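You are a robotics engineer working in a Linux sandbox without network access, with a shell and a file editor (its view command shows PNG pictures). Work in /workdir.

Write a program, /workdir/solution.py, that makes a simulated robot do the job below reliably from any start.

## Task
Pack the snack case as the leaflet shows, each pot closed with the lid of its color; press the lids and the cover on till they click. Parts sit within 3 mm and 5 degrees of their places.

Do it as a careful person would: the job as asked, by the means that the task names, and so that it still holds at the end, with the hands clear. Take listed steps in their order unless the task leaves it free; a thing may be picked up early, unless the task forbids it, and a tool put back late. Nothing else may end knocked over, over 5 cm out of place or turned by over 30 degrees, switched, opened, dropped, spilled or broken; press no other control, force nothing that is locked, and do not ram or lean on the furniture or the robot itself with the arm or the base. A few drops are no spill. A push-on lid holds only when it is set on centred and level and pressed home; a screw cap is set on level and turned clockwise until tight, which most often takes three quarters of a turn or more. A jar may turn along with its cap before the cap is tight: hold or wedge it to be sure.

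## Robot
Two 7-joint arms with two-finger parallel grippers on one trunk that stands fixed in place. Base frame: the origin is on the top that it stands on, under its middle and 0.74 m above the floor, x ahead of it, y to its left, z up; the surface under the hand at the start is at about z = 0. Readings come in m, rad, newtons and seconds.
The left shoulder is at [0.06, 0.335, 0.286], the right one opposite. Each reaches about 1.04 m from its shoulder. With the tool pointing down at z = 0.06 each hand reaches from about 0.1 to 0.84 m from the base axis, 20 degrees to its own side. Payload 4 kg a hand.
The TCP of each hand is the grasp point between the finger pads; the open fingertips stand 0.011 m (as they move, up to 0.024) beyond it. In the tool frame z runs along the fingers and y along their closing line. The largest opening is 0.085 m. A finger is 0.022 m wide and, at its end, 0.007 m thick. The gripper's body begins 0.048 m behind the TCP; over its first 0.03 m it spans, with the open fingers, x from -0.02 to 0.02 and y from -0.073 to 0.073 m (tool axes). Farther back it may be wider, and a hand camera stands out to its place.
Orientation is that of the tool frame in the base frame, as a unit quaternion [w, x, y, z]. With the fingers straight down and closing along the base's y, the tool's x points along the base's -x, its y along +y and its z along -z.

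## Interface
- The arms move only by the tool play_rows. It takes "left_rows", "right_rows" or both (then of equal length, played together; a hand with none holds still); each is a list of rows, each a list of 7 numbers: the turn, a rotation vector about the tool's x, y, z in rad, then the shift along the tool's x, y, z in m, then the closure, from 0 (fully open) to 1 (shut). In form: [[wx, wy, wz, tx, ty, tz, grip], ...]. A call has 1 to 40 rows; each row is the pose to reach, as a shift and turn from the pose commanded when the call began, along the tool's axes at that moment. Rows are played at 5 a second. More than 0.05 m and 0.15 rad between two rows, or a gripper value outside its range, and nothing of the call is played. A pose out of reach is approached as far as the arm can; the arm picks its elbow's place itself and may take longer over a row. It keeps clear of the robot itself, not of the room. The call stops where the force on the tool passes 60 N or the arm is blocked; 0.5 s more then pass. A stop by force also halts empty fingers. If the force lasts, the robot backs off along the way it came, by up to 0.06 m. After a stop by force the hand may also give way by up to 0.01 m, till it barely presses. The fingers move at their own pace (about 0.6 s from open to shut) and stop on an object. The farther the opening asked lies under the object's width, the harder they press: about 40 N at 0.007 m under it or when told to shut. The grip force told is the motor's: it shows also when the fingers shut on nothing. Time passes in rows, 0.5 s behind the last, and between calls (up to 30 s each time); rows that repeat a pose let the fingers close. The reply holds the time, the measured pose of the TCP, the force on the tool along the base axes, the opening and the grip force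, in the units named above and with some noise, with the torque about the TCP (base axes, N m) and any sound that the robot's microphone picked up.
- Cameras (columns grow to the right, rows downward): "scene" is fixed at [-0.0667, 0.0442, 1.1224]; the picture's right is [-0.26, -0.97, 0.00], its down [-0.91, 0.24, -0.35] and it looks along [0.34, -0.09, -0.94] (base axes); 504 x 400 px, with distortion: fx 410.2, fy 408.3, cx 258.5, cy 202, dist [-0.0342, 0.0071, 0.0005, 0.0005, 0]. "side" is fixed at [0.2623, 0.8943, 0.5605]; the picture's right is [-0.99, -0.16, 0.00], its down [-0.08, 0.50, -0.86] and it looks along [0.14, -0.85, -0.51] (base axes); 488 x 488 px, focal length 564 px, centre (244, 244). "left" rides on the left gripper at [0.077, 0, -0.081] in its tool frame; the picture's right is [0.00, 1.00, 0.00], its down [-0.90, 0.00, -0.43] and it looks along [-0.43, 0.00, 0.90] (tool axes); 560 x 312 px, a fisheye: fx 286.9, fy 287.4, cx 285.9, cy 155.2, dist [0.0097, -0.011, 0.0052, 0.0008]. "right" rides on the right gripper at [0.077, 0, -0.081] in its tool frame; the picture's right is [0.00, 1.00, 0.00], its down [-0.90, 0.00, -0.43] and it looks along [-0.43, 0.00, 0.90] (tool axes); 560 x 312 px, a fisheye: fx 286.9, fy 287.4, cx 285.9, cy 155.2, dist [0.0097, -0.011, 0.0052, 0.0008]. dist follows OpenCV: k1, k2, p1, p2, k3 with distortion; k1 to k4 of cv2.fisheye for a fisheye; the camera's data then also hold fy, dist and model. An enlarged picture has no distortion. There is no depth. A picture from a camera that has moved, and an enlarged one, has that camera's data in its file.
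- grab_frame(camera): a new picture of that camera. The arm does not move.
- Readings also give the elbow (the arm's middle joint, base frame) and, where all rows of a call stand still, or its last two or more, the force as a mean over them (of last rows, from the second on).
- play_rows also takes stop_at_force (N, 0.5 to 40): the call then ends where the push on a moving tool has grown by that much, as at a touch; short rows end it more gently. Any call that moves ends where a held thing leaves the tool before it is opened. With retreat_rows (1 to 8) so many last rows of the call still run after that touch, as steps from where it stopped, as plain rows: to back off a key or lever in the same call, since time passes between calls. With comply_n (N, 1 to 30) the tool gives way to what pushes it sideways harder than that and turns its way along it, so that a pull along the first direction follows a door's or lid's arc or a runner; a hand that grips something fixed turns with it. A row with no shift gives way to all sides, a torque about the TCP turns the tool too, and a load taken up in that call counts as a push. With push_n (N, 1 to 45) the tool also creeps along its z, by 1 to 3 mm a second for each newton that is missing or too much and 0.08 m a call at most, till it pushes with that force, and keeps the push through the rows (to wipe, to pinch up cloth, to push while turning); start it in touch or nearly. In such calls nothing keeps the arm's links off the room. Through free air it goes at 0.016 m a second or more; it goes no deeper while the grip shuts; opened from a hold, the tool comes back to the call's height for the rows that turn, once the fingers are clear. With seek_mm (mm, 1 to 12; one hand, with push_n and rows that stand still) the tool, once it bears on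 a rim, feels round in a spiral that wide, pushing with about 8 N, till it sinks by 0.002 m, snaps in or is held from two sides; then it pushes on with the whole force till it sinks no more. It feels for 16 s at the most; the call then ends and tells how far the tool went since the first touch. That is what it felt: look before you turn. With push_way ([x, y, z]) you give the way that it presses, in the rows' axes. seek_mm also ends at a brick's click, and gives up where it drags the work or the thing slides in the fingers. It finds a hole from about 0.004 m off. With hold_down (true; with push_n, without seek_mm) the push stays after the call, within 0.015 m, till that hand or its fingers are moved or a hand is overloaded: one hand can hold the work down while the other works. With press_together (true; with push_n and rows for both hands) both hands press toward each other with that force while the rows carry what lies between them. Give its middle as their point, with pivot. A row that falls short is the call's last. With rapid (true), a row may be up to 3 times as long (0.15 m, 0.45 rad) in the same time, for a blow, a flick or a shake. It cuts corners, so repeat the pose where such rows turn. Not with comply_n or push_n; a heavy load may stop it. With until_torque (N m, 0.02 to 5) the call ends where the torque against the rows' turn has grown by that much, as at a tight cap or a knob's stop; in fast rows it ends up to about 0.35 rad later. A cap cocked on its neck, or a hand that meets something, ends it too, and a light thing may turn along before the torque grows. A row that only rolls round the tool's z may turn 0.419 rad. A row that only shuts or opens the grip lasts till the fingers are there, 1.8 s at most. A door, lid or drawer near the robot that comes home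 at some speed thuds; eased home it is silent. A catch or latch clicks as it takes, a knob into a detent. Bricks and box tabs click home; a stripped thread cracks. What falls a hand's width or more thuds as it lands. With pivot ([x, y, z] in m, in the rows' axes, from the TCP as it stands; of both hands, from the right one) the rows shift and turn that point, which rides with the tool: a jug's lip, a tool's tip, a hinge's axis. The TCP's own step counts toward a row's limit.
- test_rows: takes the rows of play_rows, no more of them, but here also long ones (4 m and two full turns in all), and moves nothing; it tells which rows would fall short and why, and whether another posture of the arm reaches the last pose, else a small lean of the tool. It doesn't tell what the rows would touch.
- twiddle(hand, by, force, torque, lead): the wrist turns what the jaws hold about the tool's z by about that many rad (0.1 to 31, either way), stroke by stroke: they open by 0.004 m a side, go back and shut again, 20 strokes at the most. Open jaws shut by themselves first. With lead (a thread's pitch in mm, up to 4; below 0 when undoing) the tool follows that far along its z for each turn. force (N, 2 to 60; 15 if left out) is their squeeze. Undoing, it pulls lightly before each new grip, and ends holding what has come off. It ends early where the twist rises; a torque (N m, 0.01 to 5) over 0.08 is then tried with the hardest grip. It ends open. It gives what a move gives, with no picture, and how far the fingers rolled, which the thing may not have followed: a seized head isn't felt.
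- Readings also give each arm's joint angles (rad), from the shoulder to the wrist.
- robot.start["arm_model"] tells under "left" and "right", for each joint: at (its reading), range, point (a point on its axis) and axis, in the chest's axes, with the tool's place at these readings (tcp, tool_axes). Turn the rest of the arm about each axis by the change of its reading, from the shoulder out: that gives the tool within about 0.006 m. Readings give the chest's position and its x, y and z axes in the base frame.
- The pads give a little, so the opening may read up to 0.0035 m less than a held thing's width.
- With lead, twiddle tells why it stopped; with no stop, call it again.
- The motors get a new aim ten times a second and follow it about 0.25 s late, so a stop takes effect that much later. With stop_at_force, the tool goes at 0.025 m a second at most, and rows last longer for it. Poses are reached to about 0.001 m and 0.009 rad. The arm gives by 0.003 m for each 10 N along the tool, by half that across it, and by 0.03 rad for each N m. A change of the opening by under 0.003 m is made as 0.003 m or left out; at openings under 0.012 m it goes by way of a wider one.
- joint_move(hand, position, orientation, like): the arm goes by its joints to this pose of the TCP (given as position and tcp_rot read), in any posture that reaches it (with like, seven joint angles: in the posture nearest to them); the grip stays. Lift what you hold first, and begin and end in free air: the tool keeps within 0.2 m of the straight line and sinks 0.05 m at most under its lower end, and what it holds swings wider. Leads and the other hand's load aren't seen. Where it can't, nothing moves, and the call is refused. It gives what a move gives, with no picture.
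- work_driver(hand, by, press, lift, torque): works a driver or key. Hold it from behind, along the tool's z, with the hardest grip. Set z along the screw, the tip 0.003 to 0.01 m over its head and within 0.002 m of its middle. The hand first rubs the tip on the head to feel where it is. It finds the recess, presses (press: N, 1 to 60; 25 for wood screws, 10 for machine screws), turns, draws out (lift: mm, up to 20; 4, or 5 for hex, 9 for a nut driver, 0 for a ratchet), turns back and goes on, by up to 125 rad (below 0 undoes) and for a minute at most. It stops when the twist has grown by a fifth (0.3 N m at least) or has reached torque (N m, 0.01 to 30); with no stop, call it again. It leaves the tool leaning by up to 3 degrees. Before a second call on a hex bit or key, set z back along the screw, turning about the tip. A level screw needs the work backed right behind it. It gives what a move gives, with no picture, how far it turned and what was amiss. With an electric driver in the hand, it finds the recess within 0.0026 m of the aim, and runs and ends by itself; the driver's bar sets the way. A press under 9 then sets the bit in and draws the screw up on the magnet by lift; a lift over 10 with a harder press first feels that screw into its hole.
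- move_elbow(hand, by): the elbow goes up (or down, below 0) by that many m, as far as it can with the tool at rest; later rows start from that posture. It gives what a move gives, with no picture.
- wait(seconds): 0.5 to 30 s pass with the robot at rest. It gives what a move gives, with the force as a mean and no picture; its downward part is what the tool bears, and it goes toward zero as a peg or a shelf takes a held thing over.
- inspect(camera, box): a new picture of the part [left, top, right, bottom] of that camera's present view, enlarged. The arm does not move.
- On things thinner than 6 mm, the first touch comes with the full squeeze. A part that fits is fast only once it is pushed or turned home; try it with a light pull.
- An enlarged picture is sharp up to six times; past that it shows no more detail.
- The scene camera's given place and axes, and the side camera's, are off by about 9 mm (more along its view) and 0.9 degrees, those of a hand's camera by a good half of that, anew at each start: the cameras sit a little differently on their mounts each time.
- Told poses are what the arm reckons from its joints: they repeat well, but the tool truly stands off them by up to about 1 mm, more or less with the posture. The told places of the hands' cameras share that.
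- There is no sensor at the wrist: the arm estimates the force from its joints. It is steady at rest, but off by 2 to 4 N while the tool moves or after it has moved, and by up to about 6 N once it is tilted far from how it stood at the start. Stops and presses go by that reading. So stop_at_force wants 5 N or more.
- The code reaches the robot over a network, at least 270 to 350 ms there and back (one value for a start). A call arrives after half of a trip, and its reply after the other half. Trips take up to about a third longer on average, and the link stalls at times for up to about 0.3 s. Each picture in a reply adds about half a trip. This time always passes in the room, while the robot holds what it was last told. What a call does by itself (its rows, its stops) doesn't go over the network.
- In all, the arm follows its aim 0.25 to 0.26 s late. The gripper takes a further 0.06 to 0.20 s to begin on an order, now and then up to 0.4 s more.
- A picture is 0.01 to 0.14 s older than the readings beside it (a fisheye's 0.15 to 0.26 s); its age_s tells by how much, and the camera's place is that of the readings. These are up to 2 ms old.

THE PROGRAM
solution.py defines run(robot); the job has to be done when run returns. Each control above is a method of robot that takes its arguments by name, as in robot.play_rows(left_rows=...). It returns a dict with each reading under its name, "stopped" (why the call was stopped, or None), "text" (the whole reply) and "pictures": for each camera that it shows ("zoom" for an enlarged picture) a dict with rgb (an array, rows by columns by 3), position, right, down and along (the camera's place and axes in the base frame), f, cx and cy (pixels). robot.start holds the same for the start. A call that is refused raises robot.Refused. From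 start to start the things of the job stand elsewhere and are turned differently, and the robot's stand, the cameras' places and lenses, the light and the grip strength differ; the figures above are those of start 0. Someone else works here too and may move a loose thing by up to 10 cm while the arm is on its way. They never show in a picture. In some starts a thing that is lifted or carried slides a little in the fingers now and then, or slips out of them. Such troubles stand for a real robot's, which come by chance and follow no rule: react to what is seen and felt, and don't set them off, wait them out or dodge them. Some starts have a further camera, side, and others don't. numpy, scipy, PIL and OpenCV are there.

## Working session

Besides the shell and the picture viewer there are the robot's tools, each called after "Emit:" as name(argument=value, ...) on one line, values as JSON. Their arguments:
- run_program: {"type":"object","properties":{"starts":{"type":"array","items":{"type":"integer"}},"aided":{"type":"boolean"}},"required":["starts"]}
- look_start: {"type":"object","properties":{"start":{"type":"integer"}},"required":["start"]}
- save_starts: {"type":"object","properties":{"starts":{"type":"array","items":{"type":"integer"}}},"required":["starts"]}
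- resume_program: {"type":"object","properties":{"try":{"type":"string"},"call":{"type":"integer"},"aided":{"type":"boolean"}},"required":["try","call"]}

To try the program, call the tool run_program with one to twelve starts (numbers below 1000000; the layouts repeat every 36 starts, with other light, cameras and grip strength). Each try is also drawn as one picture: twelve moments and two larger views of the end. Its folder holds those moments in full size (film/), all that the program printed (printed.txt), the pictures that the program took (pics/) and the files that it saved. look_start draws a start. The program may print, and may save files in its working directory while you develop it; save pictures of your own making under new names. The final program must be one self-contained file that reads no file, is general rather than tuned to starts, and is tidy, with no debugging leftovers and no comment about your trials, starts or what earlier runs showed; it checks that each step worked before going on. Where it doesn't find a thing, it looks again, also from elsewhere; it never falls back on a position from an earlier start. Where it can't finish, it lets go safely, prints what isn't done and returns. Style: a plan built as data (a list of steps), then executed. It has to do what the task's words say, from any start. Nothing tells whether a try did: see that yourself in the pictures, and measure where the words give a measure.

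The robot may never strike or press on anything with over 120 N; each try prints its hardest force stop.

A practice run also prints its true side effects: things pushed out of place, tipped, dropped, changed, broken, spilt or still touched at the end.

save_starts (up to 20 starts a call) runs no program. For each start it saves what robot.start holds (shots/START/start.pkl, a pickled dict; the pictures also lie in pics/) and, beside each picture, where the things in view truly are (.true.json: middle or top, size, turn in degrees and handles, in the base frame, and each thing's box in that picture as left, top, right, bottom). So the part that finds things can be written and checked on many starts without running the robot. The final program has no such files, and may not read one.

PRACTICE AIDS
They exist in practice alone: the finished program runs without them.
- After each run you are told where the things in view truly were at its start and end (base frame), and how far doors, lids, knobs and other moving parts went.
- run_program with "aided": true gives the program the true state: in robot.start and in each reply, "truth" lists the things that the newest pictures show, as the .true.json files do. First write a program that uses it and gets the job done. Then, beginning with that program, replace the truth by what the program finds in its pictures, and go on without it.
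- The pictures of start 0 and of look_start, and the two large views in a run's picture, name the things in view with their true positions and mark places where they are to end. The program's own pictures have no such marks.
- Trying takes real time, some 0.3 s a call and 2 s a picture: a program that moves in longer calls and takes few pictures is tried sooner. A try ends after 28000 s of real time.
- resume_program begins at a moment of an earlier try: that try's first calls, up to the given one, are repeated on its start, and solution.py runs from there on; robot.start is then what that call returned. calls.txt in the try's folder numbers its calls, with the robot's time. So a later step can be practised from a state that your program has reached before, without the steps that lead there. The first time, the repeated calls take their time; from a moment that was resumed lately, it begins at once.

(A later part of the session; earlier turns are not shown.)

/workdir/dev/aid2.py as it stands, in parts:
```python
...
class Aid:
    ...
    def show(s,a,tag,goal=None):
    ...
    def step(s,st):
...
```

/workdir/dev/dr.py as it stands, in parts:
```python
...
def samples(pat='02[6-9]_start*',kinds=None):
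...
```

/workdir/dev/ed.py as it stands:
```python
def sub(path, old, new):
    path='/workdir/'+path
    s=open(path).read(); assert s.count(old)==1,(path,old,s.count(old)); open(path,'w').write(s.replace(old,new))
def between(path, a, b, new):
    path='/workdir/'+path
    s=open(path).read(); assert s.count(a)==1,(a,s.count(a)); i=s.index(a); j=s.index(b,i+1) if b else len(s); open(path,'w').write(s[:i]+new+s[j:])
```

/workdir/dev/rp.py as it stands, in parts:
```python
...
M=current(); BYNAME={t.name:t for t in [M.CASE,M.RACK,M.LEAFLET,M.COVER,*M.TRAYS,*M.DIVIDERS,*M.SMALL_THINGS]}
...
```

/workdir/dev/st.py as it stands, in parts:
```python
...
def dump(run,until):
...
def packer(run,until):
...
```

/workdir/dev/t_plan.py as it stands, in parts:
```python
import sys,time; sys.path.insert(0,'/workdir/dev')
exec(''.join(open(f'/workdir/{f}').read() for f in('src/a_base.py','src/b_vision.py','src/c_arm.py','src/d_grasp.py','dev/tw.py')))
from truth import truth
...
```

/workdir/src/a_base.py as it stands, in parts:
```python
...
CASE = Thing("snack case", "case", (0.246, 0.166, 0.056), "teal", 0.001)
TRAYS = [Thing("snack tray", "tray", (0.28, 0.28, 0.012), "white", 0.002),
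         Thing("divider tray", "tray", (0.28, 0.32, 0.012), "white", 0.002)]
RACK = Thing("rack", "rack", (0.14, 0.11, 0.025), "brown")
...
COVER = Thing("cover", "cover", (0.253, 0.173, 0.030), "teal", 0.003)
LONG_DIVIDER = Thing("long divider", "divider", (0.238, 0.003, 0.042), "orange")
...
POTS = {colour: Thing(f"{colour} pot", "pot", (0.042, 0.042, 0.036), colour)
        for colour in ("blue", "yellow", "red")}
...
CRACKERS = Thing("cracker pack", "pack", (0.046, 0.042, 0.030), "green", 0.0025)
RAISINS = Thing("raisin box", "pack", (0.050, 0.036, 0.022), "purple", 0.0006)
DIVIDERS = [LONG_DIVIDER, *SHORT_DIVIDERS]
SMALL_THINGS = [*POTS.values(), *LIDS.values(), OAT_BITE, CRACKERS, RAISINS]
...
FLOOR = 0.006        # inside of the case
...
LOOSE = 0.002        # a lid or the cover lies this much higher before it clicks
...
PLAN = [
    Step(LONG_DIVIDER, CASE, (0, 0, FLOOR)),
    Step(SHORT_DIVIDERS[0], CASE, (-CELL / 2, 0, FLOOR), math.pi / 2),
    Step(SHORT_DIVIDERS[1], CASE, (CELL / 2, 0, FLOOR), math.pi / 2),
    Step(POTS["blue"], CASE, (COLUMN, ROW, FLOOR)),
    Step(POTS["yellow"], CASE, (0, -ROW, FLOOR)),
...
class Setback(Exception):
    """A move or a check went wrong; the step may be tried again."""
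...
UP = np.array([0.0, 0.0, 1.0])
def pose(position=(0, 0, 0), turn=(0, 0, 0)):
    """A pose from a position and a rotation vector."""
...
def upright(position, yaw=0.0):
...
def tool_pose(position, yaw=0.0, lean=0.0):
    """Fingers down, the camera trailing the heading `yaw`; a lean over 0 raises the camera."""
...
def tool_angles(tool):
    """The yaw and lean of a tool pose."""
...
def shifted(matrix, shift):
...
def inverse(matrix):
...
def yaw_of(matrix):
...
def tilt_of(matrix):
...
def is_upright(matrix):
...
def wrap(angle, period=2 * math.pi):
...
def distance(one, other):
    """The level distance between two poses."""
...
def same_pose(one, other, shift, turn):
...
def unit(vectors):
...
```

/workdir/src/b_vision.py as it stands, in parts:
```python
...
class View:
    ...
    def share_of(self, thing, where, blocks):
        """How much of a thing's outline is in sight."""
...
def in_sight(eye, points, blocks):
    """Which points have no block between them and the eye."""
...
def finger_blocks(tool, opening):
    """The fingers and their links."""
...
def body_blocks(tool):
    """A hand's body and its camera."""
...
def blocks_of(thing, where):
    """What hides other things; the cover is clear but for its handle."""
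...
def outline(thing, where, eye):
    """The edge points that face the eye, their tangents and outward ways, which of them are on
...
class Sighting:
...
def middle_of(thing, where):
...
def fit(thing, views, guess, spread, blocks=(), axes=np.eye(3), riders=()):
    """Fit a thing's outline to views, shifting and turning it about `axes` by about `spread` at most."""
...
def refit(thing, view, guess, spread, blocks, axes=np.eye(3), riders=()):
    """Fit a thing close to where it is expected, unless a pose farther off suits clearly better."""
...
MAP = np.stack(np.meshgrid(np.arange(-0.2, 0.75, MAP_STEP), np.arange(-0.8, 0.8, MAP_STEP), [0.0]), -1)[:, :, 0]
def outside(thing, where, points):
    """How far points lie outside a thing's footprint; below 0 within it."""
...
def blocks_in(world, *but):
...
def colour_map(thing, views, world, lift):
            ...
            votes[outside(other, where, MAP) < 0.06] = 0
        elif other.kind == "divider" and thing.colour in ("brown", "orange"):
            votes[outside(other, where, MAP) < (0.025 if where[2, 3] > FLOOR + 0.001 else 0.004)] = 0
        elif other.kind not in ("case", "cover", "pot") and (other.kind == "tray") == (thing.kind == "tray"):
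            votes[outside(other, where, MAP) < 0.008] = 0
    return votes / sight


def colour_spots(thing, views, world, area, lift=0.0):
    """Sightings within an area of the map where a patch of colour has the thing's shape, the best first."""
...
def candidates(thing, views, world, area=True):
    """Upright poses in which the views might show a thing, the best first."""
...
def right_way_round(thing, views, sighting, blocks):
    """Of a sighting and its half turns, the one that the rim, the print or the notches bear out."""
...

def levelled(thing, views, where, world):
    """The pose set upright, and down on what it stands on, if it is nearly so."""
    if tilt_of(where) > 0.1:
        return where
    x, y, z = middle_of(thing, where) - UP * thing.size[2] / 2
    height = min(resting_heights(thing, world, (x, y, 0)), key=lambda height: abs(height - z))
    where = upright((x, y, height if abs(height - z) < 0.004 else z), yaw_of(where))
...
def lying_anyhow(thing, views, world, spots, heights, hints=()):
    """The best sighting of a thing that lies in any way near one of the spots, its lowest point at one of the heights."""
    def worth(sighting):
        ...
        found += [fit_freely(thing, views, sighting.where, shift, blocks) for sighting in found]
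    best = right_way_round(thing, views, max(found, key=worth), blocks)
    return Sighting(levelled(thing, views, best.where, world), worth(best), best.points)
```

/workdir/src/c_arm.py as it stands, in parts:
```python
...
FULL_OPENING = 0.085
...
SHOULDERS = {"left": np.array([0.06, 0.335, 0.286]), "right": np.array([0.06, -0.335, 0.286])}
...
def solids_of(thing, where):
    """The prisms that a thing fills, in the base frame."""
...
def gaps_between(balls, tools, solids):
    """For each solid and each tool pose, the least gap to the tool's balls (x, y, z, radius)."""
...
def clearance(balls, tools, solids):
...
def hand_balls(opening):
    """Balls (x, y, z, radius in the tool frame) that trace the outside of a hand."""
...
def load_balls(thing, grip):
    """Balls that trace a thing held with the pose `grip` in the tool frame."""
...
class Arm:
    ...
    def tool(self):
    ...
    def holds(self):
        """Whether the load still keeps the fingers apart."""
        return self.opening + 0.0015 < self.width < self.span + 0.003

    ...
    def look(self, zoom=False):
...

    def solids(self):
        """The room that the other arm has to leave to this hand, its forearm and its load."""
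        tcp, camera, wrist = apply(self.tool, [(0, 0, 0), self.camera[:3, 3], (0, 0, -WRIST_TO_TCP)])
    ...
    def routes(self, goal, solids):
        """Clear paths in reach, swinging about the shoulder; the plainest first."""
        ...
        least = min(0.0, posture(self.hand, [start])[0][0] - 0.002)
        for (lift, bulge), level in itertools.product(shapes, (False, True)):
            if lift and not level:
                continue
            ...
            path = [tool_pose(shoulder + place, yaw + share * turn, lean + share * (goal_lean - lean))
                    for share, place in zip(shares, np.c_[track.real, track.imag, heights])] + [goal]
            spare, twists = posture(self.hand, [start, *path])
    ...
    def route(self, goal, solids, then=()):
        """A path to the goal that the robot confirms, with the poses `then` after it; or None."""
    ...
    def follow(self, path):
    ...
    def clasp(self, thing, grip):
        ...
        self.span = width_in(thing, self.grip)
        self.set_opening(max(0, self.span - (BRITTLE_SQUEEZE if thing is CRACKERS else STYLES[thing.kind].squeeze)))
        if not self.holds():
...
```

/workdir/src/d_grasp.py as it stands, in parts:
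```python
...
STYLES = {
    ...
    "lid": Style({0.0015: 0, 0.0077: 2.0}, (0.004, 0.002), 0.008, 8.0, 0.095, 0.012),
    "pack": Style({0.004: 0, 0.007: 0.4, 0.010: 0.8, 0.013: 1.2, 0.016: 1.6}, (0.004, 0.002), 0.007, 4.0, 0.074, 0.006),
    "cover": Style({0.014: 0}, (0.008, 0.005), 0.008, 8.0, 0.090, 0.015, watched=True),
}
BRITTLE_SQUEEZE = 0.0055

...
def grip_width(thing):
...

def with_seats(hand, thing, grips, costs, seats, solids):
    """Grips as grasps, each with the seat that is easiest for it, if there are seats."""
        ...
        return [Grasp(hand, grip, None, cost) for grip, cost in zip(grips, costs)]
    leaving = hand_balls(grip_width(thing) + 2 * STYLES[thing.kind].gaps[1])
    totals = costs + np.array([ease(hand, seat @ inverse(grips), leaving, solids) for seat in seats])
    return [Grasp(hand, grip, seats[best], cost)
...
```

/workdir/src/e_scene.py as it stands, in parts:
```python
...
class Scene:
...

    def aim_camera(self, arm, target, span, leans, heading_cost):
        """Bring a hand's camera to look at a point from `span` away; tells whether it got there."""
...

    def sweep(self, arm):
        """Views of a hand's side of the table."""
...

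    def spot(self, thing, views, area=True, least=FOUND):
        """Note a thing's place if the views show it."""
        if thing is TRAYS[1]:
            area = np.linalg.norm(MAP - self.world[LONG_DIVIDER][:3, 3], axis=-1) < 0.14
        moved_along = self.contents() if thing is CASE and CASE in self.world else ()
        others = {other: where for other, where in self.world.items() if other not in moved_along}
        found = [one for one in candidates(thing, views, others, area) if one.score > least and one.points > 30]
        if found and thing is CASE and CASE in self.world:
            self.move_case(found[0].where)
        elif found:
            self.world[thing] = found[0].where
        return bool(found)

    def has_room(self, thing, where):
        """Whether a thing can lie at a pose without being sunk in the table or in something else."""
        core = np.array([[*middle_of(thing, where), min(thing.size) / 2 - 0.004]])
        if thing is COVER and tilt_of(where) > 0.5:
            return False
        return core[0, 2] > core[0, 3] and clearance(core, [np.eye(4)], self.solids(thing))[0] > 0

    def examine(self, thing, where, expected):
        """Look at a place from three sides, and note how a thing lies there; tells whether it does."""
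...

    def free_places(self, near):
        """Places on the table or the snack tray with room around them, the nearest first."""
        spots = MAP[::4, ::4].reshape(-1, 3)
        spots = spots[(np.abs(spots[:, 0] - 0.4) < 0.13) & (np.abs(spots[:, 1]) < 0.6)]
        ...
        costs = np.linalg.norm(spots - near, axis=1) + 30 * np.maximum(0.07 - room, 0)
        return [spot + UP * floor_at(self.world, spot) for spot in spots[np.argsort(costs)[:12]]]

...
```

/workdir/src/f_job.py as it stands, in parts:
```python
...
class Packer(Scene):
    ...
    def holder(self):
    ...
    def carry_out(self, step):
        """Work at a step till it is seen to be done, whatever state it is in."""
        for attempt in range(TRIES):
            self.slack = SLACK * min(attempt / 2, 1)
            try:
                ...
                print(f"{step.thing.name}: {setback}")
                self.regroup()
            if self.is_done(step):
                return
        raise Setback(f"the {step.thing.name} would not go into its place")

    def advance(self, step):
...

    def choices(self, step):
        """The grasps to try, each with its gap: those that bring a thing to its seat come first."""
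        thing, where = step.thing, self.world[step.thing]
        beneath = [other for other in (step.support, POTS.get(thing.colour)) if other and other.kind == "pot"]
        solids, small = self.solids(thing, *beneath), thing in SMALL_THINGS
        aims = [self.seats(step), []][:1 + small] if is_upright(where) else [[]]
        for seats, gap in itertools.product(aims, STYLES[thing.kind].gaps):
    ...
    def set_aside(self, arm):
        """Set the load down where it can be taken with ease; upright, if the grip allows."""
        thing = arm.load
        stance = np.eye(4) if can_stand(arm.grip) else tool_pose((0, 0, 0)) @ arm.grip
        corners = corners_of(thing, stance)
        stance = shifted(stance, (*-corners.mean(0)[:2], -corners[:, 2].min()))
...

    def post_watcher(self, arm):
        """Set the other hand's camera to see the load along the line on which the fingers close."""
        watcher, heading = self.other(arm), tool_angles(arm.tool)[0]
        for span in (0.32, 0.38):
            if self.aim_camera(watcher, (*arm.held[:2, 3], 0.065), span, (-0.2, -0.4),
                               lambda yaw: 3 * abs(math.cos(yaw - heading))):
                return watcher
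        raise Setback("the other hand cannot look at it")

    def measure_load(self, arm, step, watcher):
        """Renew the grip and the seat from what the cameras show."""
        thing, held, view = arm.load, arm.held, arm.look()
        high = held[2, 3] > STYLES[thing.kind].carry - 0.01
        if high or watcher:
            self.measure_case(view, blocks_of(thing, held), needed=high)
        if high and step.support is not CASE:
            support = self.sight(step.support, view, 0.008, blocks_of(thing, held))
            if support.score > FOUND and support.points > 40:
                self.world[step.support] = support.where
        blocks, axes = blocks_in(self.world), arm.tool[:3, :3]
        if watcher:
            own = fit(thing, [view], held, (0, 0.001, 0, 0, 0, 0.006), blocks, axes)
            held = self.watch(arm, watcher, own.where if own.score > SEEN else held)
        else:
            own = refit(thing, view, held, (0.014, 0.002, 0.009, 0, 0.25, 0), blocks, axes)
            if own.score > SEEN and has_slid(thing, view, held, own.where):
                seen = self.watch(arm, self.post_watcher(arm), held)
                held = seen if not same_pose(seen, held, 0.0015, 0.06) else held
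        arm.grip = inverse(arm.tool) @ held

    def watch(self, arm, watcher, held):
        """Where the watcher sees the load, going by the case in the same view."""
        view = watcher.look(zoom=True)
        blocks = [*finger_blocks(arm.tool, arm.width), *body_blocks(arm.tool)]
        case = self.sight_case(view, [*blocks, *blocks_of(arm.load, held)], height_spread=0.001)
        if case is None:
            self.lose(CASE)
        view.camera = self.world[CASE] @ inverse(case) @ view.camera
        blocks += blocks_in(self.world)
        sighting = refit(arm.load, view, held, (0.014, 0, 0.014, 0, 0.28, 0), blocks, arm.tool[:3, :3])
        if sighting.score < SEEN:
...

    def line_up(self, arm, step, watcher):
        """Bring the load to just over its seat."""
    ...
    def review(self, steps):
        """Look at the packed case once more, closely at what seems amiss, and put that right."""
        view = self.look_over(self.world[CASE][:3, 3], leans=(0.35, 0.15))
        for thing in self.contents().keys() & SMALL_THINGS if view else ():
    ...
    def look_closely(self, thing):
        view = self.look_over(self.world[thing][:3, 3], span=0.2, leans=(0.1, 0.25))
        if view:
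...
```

```bash
cd /workdir/dev; export OMP_NUM_THREADS=1; cat > e.py <<'EOF'
from ed import *
A,B,C,D,E,F=['src/'+n+'.py' for n in('a_base','b_vision','c_arm','d_grasp','e_scene','f_job')]
# gentle grips
sub(D,'(0.004, 0.002), 0.007, 4.0, 0.074, 0.006),','(0.004, 0.002), 0.0055, 4.0, 0.074, 0.006),')
sub(D,'BRITTLE_SQUEEZE = 0.0055','CARTON_SQUEEZE = 0.0045     # the raisin box is stiff, but a harder grip dents it')
sub(C,'BRITTLE_SQUEEZE if thing is CRACKERS','CARTON_SQUEEZE if thing is RAISINS')
sub(C,'self.opening + 0.0015 < self.width','self.opening + 0.001 < self.width')
# rack
sub(B,'''        elif other.kind == "divider" and thing.colour in ("brown", "orange"):
            votes[outside(other, where, MAP) < (0.025 if where[2, 3] > FLOOR + 0.001 else 0.004)] = 0
        elif other.kind not in ("case", "cover", "pot") and''','''        elif other.kind == "divider" and thing.colour in ("brown", "orange"):
            votes[outside(other, where, MAP) < (0.025 if where[2, 3] > FLOOR + 0.001 else 0.004)] = 0
        elif other is RACK and thing.kind == "divider":
            continue
        elif other.kind not in ("case", "cover", "pot") and''')
between(B,'def levelled(','    x, y, z = middle_of','''def levelled(thing, views, where, world):
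    """The pose set upright, and down on what it stands on, if it is nearly so or has nothing to lean on."""
    solids = np.vstack([solids_of(other, place) for other, place in world.items() if other is not thing])
    if tilt_of(where) > (0.3 if clearance(load_balls(thing, where), [np.eye(4)], solids)[0] > 0.003 else 0.1):
        return where
''')
sub(B,'''    best = right_way_round(thing, views, max(found, key=worth), blocks)
    return Sighting(levelled(thing, views, best.where, world), worth(best), best.points)''','''    best = right_way_round(thing, views, max(found, key=worth), blocks)
    where = levelled(thing, views, best.where, world)
    return Sighting(where, worth(best) + 0.03 * is_upright(where), best.points)''')
# routes
sub(C,'''        for (lift, bulge), level in itertools.product(shapes, (False, True)):
''','''        timings = np.clip([shares, 2 * shares - 1, 2 * shares], 0, 1)     # turning on the way, late or early
        for timing, (lift, bulge), level in itertools.product(timings, shapes, (False, True)):
''')
sub(C,'for share, place in zip(shares, np.c_[','for share, place in zip(timing, np.c_[')
# cameras
between(E,'    def aim_camera(','    def sweep(','''    def aim_camera(self, arm, target, span, lean, cost_of):
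        """Bring a hand's camera to look at a point from about `span` away; tells whether it got there."""
        sight = unit(arm.camera[:3, 2] - 0.1 * arm.camera[:3, 1])
        ways = np.array(list(itertools.product(np.arange(24) * math.pi / 12, np.arange(-3, 4) * 0.15, (1, 1.2))))
        tools = np.array([tool_pose(target, yaw, lean + off) @ pose(-arm.camera[:3, 3] - farther * span * sight)
                          for yaw, off, farther in ways])
        costs = np.linalg.norm(tools[:, :3, 3] - SHOULDERS[arm.hand], axis=1) + 2 * np.abs(ways[:, 1]) + ways[:, 2]
        if not arm.load:
            arm.opening = FULL_OPENING
        return self.go_to_best(arm, tools, 2 * costs + [cost_of(tool) for tool in tools]) is not None

    def look_over(self, spot, span=0.3, lean=-0.05, shun=()):
        """A view on a place by the hand on its side, from none of the headings to shun; or None."""
        def cost_of(tool):
            return sum(4 * math.exp(-(wrap(tool_angles(tool)[0] - heading) / 0.8) ** 2) for heading in shun)

        for arm in self.arms[::1 if spot[1] > 0 else -1]:
            self.park(self.other(arm))
            if self.aim_camera(arm, (*spot[:2], 0.02), span, lean, cost_of):
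                return arm.look()
        return None

    def survey(self):
        """Look the table over with both hands, calibrate their cameras and find all things."""
        self.park(self.arms[1])
        views = []
        for arm in self.arms:
            views += self.calibrated(arm, self.sweep(arm))
            self.park(arm)
        self.move_case(fit(CASE, views, self.world[CASE], (0.004, 0.004, 0, 0, 0, 0.02)).where)
        self.find_leaflet(views)
        for thing in DIVIDERS:
            self.find(thing, views)
        middle = np.mean([self.world[divider][:2, 3] for divider in DIVIDERS], axis=0)
        self.world[RACK] = upright((*middle, 0), yaw_of(self.world[LONG_DIVIDER]))
        self.spot(TRAYS[1], views, np.linalg.norm(MAP[..., :2] - middle, axis=-1) < 0.14)
        self.spot(TRAYS[0], views)
        for thing in [COVER, *SMALL_THINGS]:
            self.find(thing, views)

''')
between(E,'    def spot(','    def has_room','''    def spot(self, thing, views, area=True, least=FOUND):
        """Note the place of an upright thing if the views show it; of a loose part, two of them have to."""
        moved_along = self.contents() if thing is CASE and CASE in self.world else ()
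        others = {other: where for other, where in self.world.items() if other not in moved_along}
        found = [one.where for one in candidates(thing, views, others, area) if one.score > least and one.points > 30]
        if found and thing.kind in STYLES:
            found *= sum(view.share_of(thing, found[0], blocks_in(others, thing)) > 0.6 for view in views) > 1
        if found and thing is CASE and CASE in self.world:
            self.move_case(found[0])
        elif found:
            self.world[thing] = found[0]
        return bool(found)

    def find(self, thing, views):
        """Find a thing that has not been touched; where the views leave a doubt, look again."""
        if not self.spot(thing, views):
            likeliest = [sighting.where[:2, 3] for sighting in candidates(thing, views, self.world)[:1]]
            self.search(thing, likeliest + SEARCH_SPOTS, views)

''')
between(E,'    def examine(','    def free_places','''    def views_around(self, thing, where):
        """Views on a place from three sides; on a divider not from its ends."""
        views, headings = [], [yaw_of(where), yaw_of(where) + math.pi] if thing.kind == "divider" else []
        for _ in range(3):
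            view = self.look_over(where[:3, 3], 0.3 if thing is CASE else 0.22, shun=headings)
            if view:
                views.append(view)
                headings.append(math.atan2(*(where[:3, 3] - view.eye)[1::-1]))
        return views

    def make_out(self, thing, views, near, expected):
        """The pose in which the views show a thing near a place, or None; most likely it stands upright."""
        area = np.linalg.norm(MAP[..., :2] - near[:2, 3], axis=-1) < 0.13
        hints = candidates(thing, views, self.world, area)[:2]
        groups = [[]] if hints else []
        if thing in self.missing:
            groups += [[patch.where] for patch in colour_spots(thing, views, self.world, area)[:3]]
        if expected:
            groups.append([shifted(near, (x, y, 0)) for x, y in itertools.product((0, -0.025, 0.025), repeat=2)])
        best = Sighting(None, SURE, 0)
        for spots in groups:
            gaps = gaps_between(np.zeros((1, 4)), spots or [near], self.solids()).min(1)
            heights = np.arange(0.005, min(self.solids()[gaps < thing.size[0] / 2, 6].max(initial=0.006), 0.06), 0.02)
            sighting = lying_anyhow(thing, views, self.world, spots, heights, hints)
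            if sighting.score > best.score and self.has_room(thing, sighting.where):
                best = sighting
                if best.score > SURE * (1.15 if is_upright(best.where) else 1.5):
                    break
        return best.where

    def examine(self, thing, where, expected):
        """Look closely at a place, and note how a thing lies there; tells whether it does."""
        for _ in range(2):
            views = self.views_around(thing, where)
            if thing is CASE or len(views) < 2:
                return self.spot(thing, views)
            self.measure_case(views[0], needed=False)
            looked_at, where = where, self.make_out(thing, views, where, expected)
            if where is None:
                return False
            if distance(where, looked_at) < 0.05:
                break
        self.world[thing] = where
        return True

    def search(self, thing, spots, views=()):
        """Look at one spot after the other, and examine the patches of a thing's colour, till it is found."""
        examined = []
        for spot in spots:
            views = [*views, *filter(None, [self.look_over(np.array(spot))])]
            if thing not in self.missing and self.spot(thing, views):
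                return
            others = {other: where for other, where in self.world.items() if other is not thing}
            for patch in colour_spots(thing, views, others, True)[:3]:
                if all(distance(patch.where, other) > 0.05 for other in examined):
                    examined.append(patch.where)
                    if self.examine(thing, patch.where, expected=False):
                        return
        raise Setback(f"the {thing.name} is nowhere to be seen")

    def find_missing(self):
        for thing, last in list(self.missing.items()):
            if not self.examine(thing, last, expected=True):
                self.search(thing, [last[:2, 3], *sorted(SEARCH_SPOTS, key=lambda spot: math.dist(spot, last[:2, 3]))])
            del self.missing[thing]

''')
sub(E,'spots = MAP[::4, ::4].reshape(-1, 3)','spots = MAP[::6, ::6].reshape(-1, 3)')
sub(E,'np.argsort(costs)[:12]]]','np.argsort(costs)[:40]]]')
# job
between(F,'    def post_watcher(','    def line_up(','''    def post_watcher(self, arm):
        """Set the other hand's camera to see the load along the line on which the fingers close; or None."""
        def cost_of(tool):
            eye = (tool @ watcher.camera)[:3, 3]
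            seen = in_sight(eye, outline(arm.load, arm.held, eye)[0], blocks).sum()
            return 3 * abs(math.cos(tool_angles(tool)[0] - tool_angles(arm.tool)[0])) if seen > 12 else math.inf

        watcher, blocks = self.other(arm), arm.blocks() + blocks_in(self.world)
        return watcher if self.aim_camera(watcher, (*arm.held[:2, 3], 0.065), 0.32, -0.35, cost_of) else None

    def measure_load(self, arm, step, watcher, suspect=False):
        """Renew the grip and the seat from what the cameras show."""
        thing, held, view = arm.load, arm.held, arm.look()
        high = held[2, 3] > STYLES[thing.kind].carry - 0.01
        if high or watcher:
            self.measure_case(view, blocks_of(thing, held), needed=high)
        if high and step.support is not CASE:
            support = self.sight(step.support, view, 0.008, blocks_of(thing, held))
            if support.score > FOUND and support.points > 40:
                self.world[step.support] = support.where
        blocks, axes = blocks_in(self.world), arm.tool[:3, :3]
        if watcher:
            own = fit(thing, [view], held, (0, 0.001, 0, 0, 0, 0.006), blocks, axes)
            held = self.watch(arm, watcher, own.where if own.score > SEEN else held)
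            if held is None:
                raise Setback("it does not show in the fingers")
        else:
            own = refit(thing, view, held, (0.014, 0.002, 0.009, 0, 0.25, 0), blocks, axes)
            if suspect or (own.score > SEEN and has_slid(thing, view, held, own.where)):
                seen = self.watch(arm, self.post_watcher(arm), held)
                seen = seen if seen is not None else own.where if own.score > SEEN else held
                held = held if same_pose(seen, held, 0.0015, 0.06) else seen
        arm.grip = inverse(arm.tool) @ held

    def watch(self, arm, watcher, held):
        """Where the watcher sees the load, going by the case in the same view; or None."""
        if watcher is None:
            return None
        view = watcher.look(zoom=True)
        case = self.sight_case(view, arm.blocks() + blocks_of(arm.load, held), height_spread=0.001)
        if case is not None:
            view.camera = self.world[CASE] @ inverse(case) @ view.camera
        sighting = refit(arm.load, view, held, (0.014, 0, 0.014, 0, 0.28, 0),
                         arm.blocks() + blocks_in(self.world), arm.tool[:3, :3])
        return sighting.where if sighting.score > SEEN else None

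    def bring_over(self, arm, step):
        """Carry the load over its seat; turned another way if there is no path to the chosen one."""
        seat, solids = self.seat(step), self.solids(*self.beneath(step))
        turns = inverse(seat) @ np.array(self.seats(step))
        costs = ease(arm.hand, seat @ turns @ inverse(arm.grip), leaving_balls(step.thing), solids)
        for turn in [self.turn, *turns[np.argsort(costs)[:min(6, np.isfinite(costs).sum())]]]:
            self.turn = turn
            goal = self.over_seat(arm, step, STYLES[step.thing.kind].carry - seat[2, 3])
            path = arm.route(goal, self.obstacles(arm))
            if path:
                return arm.follow(path)
        self.park(self.other(arm))
        raise Setback("there is no clear way to its seat")

    def put(self, arm, step):
        thing, style = step.thing, STYLES[step.thing.kind]
        self.bring_over(arm, step)
        watcher = self.post_watcher(arm) if style.watched else None
        self.measure_load(arm, step, watcher)
        clicks = arm.clicks
        for _ in range(4):
            self.line_up(arm, step, watcher)
            depth = 0.003 if thing.kind == "divider" else 0.0 if step.clicks else 0.0015
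            self.move(arm, self.over_seat(arm, step, -depth), 0.003, stop_at_force=6)
            if arm.clicks > clicks or self.has_settled(arm, step):
                break
            self.move(arm, shifted(arm.tool, UP * max(0.004, self.seat(step)[2, 3] + style.clear - arm.held[2, 3])))
            self.measure_load(arm, step, watcher, suspect=True)
            if thing.kind == "divider" and abs(arm.held[2, 0]) > 0.015:    # the end that was caught is pushed up
                self.turn = self.turn @ pose((-math.copysign(0.0007, arm.held[2, 0]), 0, 0))
        else:
            if thing in SMALL_THINGS:
                self.turn = None
            raise Setback("it does not settle in its seat")
        height = self.seat(step)[2, 3] + LOOSE * step.clicks
        self.let_go(arm, upright((*arm.held[:2, 3], height), yaw_of(arm.held)))
        if step.clicks and arm.clicks > clicks:
            self.note_click(step)
        self.check(arm, step)

''')
sub(F,'''        beneath = [other for other in (step.support, POTS.get(thing.colour)) if other and other.kind == "pot"]
        solids, small = self.solids(thing, *beneath), thing in SMALL_THINGS
''','''        solids, small = self.solids(thing, *self.beneath(step)), thing in SMALL_THINGS
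''')
sub(F,'''    def choices(self, step):''','''    def beneath(self, step):
        """The pot beside which the fingers have to pass when they hold its lid."""
        return [POTS[step.thing.colour]] if step.thing.kind == "lid" else []

    def choices(self, step):''')
sub(F,'''        for attempt in range(TRIES):
''','''        troubles = []
        for attempt in range(TRIES):
''')
sub(F,'''                self.regroup()
            if self.is_done''','''                self.regroup()
                if str(setback) in troubles and step.thing in SMALL_THINGS:
                    self.turn = None
                troubles.append(str(setback))
            if self.is_done''')
sub(F,'''        thing = arm.load
        stance =''','''        thing = arm.load
        self.park(self.other(arm))
        stance =''')
sub(F,'leans=(0.35, 0.15))','lean=0.25)')
sub(F,'span=0.2, leans=(0.1, 0.25))','span=0.2, lean=0.2)')
sub(C,'''    def solids(self):
        """The room that the other''','''    def blocks(self):
        """What the hand hides from the other one's camera."""
        return finger_blocks(self.tool, self.width) + body_blocks(self.tool)

    def solids(self):
        """The room that the other''')
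sub(D,'''    leaving = hand_balls(grip_width(thing) + 2 * STYLES[thing.kind].gaps[1])
    totals = costs + np.array([ease(hand, seat @ inverse(grips), leaving, solids) for seat in seats])''','''    totals = costs + np.array([ease(hand, seat @ inverse(grips), leaving_balls(thing), solids) for seat in seats])''')
sub(D,'''def with_seats(''','''def leaving_balls(thing):
    return hand_balls(grip_width(thing) + 2 * STYLES[thing.kind].gaps[1])


def with_seats(''')
EOF
python3 e.py; cat > a.py <<'EOF'
from dr import *
import time
from st import packer
P=packer('025_start8',355); R={}
for i,(n,th,V,W,o,d) in enumerate(samples()):
    if i%2!=int(sys.argv[1]): continue
    t=time.time(); c=np.array(o['centre']); P.world=dict(W); S=[]; P.missing={th:0}
    if n=='9.0': P.world[M.RACK]=M.upright((0.268,-0.292,0),np.radians(-87))
    la=M.__dict__.setdefault('LA',M.lying_anyhow)
    def spy(*a): s=la(*a); S.append(f'{s.score:.2f}'); return s
    M.lying_anyhow=spy
    w=P.make_out(th,V[1:4],d['asked'] if 'asked' in d else M.upright(c+(0.02,-0.015,0),np.radians(o['yaw']+10)),True)
    if w is None: print(n,th.name[:10],'NOT FOUND',*S,flush=True); continue
    R[n]=w; tl=np.degrees(M.tilt_of(w)); e=1000*np.linalg.norm(M.middle_of(th,w)-c)
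    print(n,th.name[:8],o['tilt'],round(tl),f'e{e:.0f}',*S,f'{time.time()-t:.0f}s','BAD' if e>3 or abs(tl-o['tilt'])>6 else '',flush=True)
    pickle.dump(R,open(f'/tmp/S{sys.argv[1]}.pkl','wb'))
EOF
(nohup python3 a.py 0 >/tmp/a0.txt 2>&1 &); cat > e.py <<'EOF'
from st import *
import time
np.set_printoptions(precision=3)
P=packer('027_start1',175); arm=P.holder(); st=M.PLAN[2]
for t in (0,np.pi):
    P.turn=M.upright((0,0,0),t); print(len(list(arm.routes(P.over_seat(arm,st,0.089),P.obstacles(arm)))))
EOF
python3 e.py; (nohup python3 a.py 1 >/tmp/a1.txt 2>&1 &)
```

```text
0
0
```

```bash
cd /workdir; ls; ls dev | head -80; wc -l src/*.py; cat /tmp/a0.txt | tail -40; echo; cat /tmp/a1.txt | tail -40; pgrep -af python
```

```text
__pycache__
dev
pics
runs
shots
solution.py
src
start0
a.py
aid1.py
aid2.py
build.sh
cache.py
cal.pkl
calls.py
col.py
data.py
dr.py
dump.py
e.py
e1.py
e2.py
e3.py
e4.py
e5.py
ed.py
ex.py
fall.py
fin.py
grip.py
hook.py
k1.py
l1.py
lay.py
leaf.py
m2.py
mk.sh
mk2.sh
mlib.py
mont.py
q1.py
q2.py
r1.py
r2.py
r3.py
rp.py
s1.py
s2.py
s3.py
s4.py
s5.py
s6.py
show.sh
slides.py
sq.py
st.py
t_plan.py
truth.py
tw.py
v2.py
v3.py
v4.py
v5.py
v6.py
v7.py
v8.py
v9.py
view
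vt.py
x1.py
x2.py
   181 src/a_base.py
   580 src/b_vision.py
   356 src/c_arm.py
   197 src/d_grasp.py
   273 src/e_scene.py
   490 src/f_job.py
  2077 total
0.0 blue pot 0 0 e0 0.39 1s 
0.2 red pot 180 177 e1 0.56 1s 

0.1 yellow pot NOT FOUND 0.20 0.29 0.20 0.30
```

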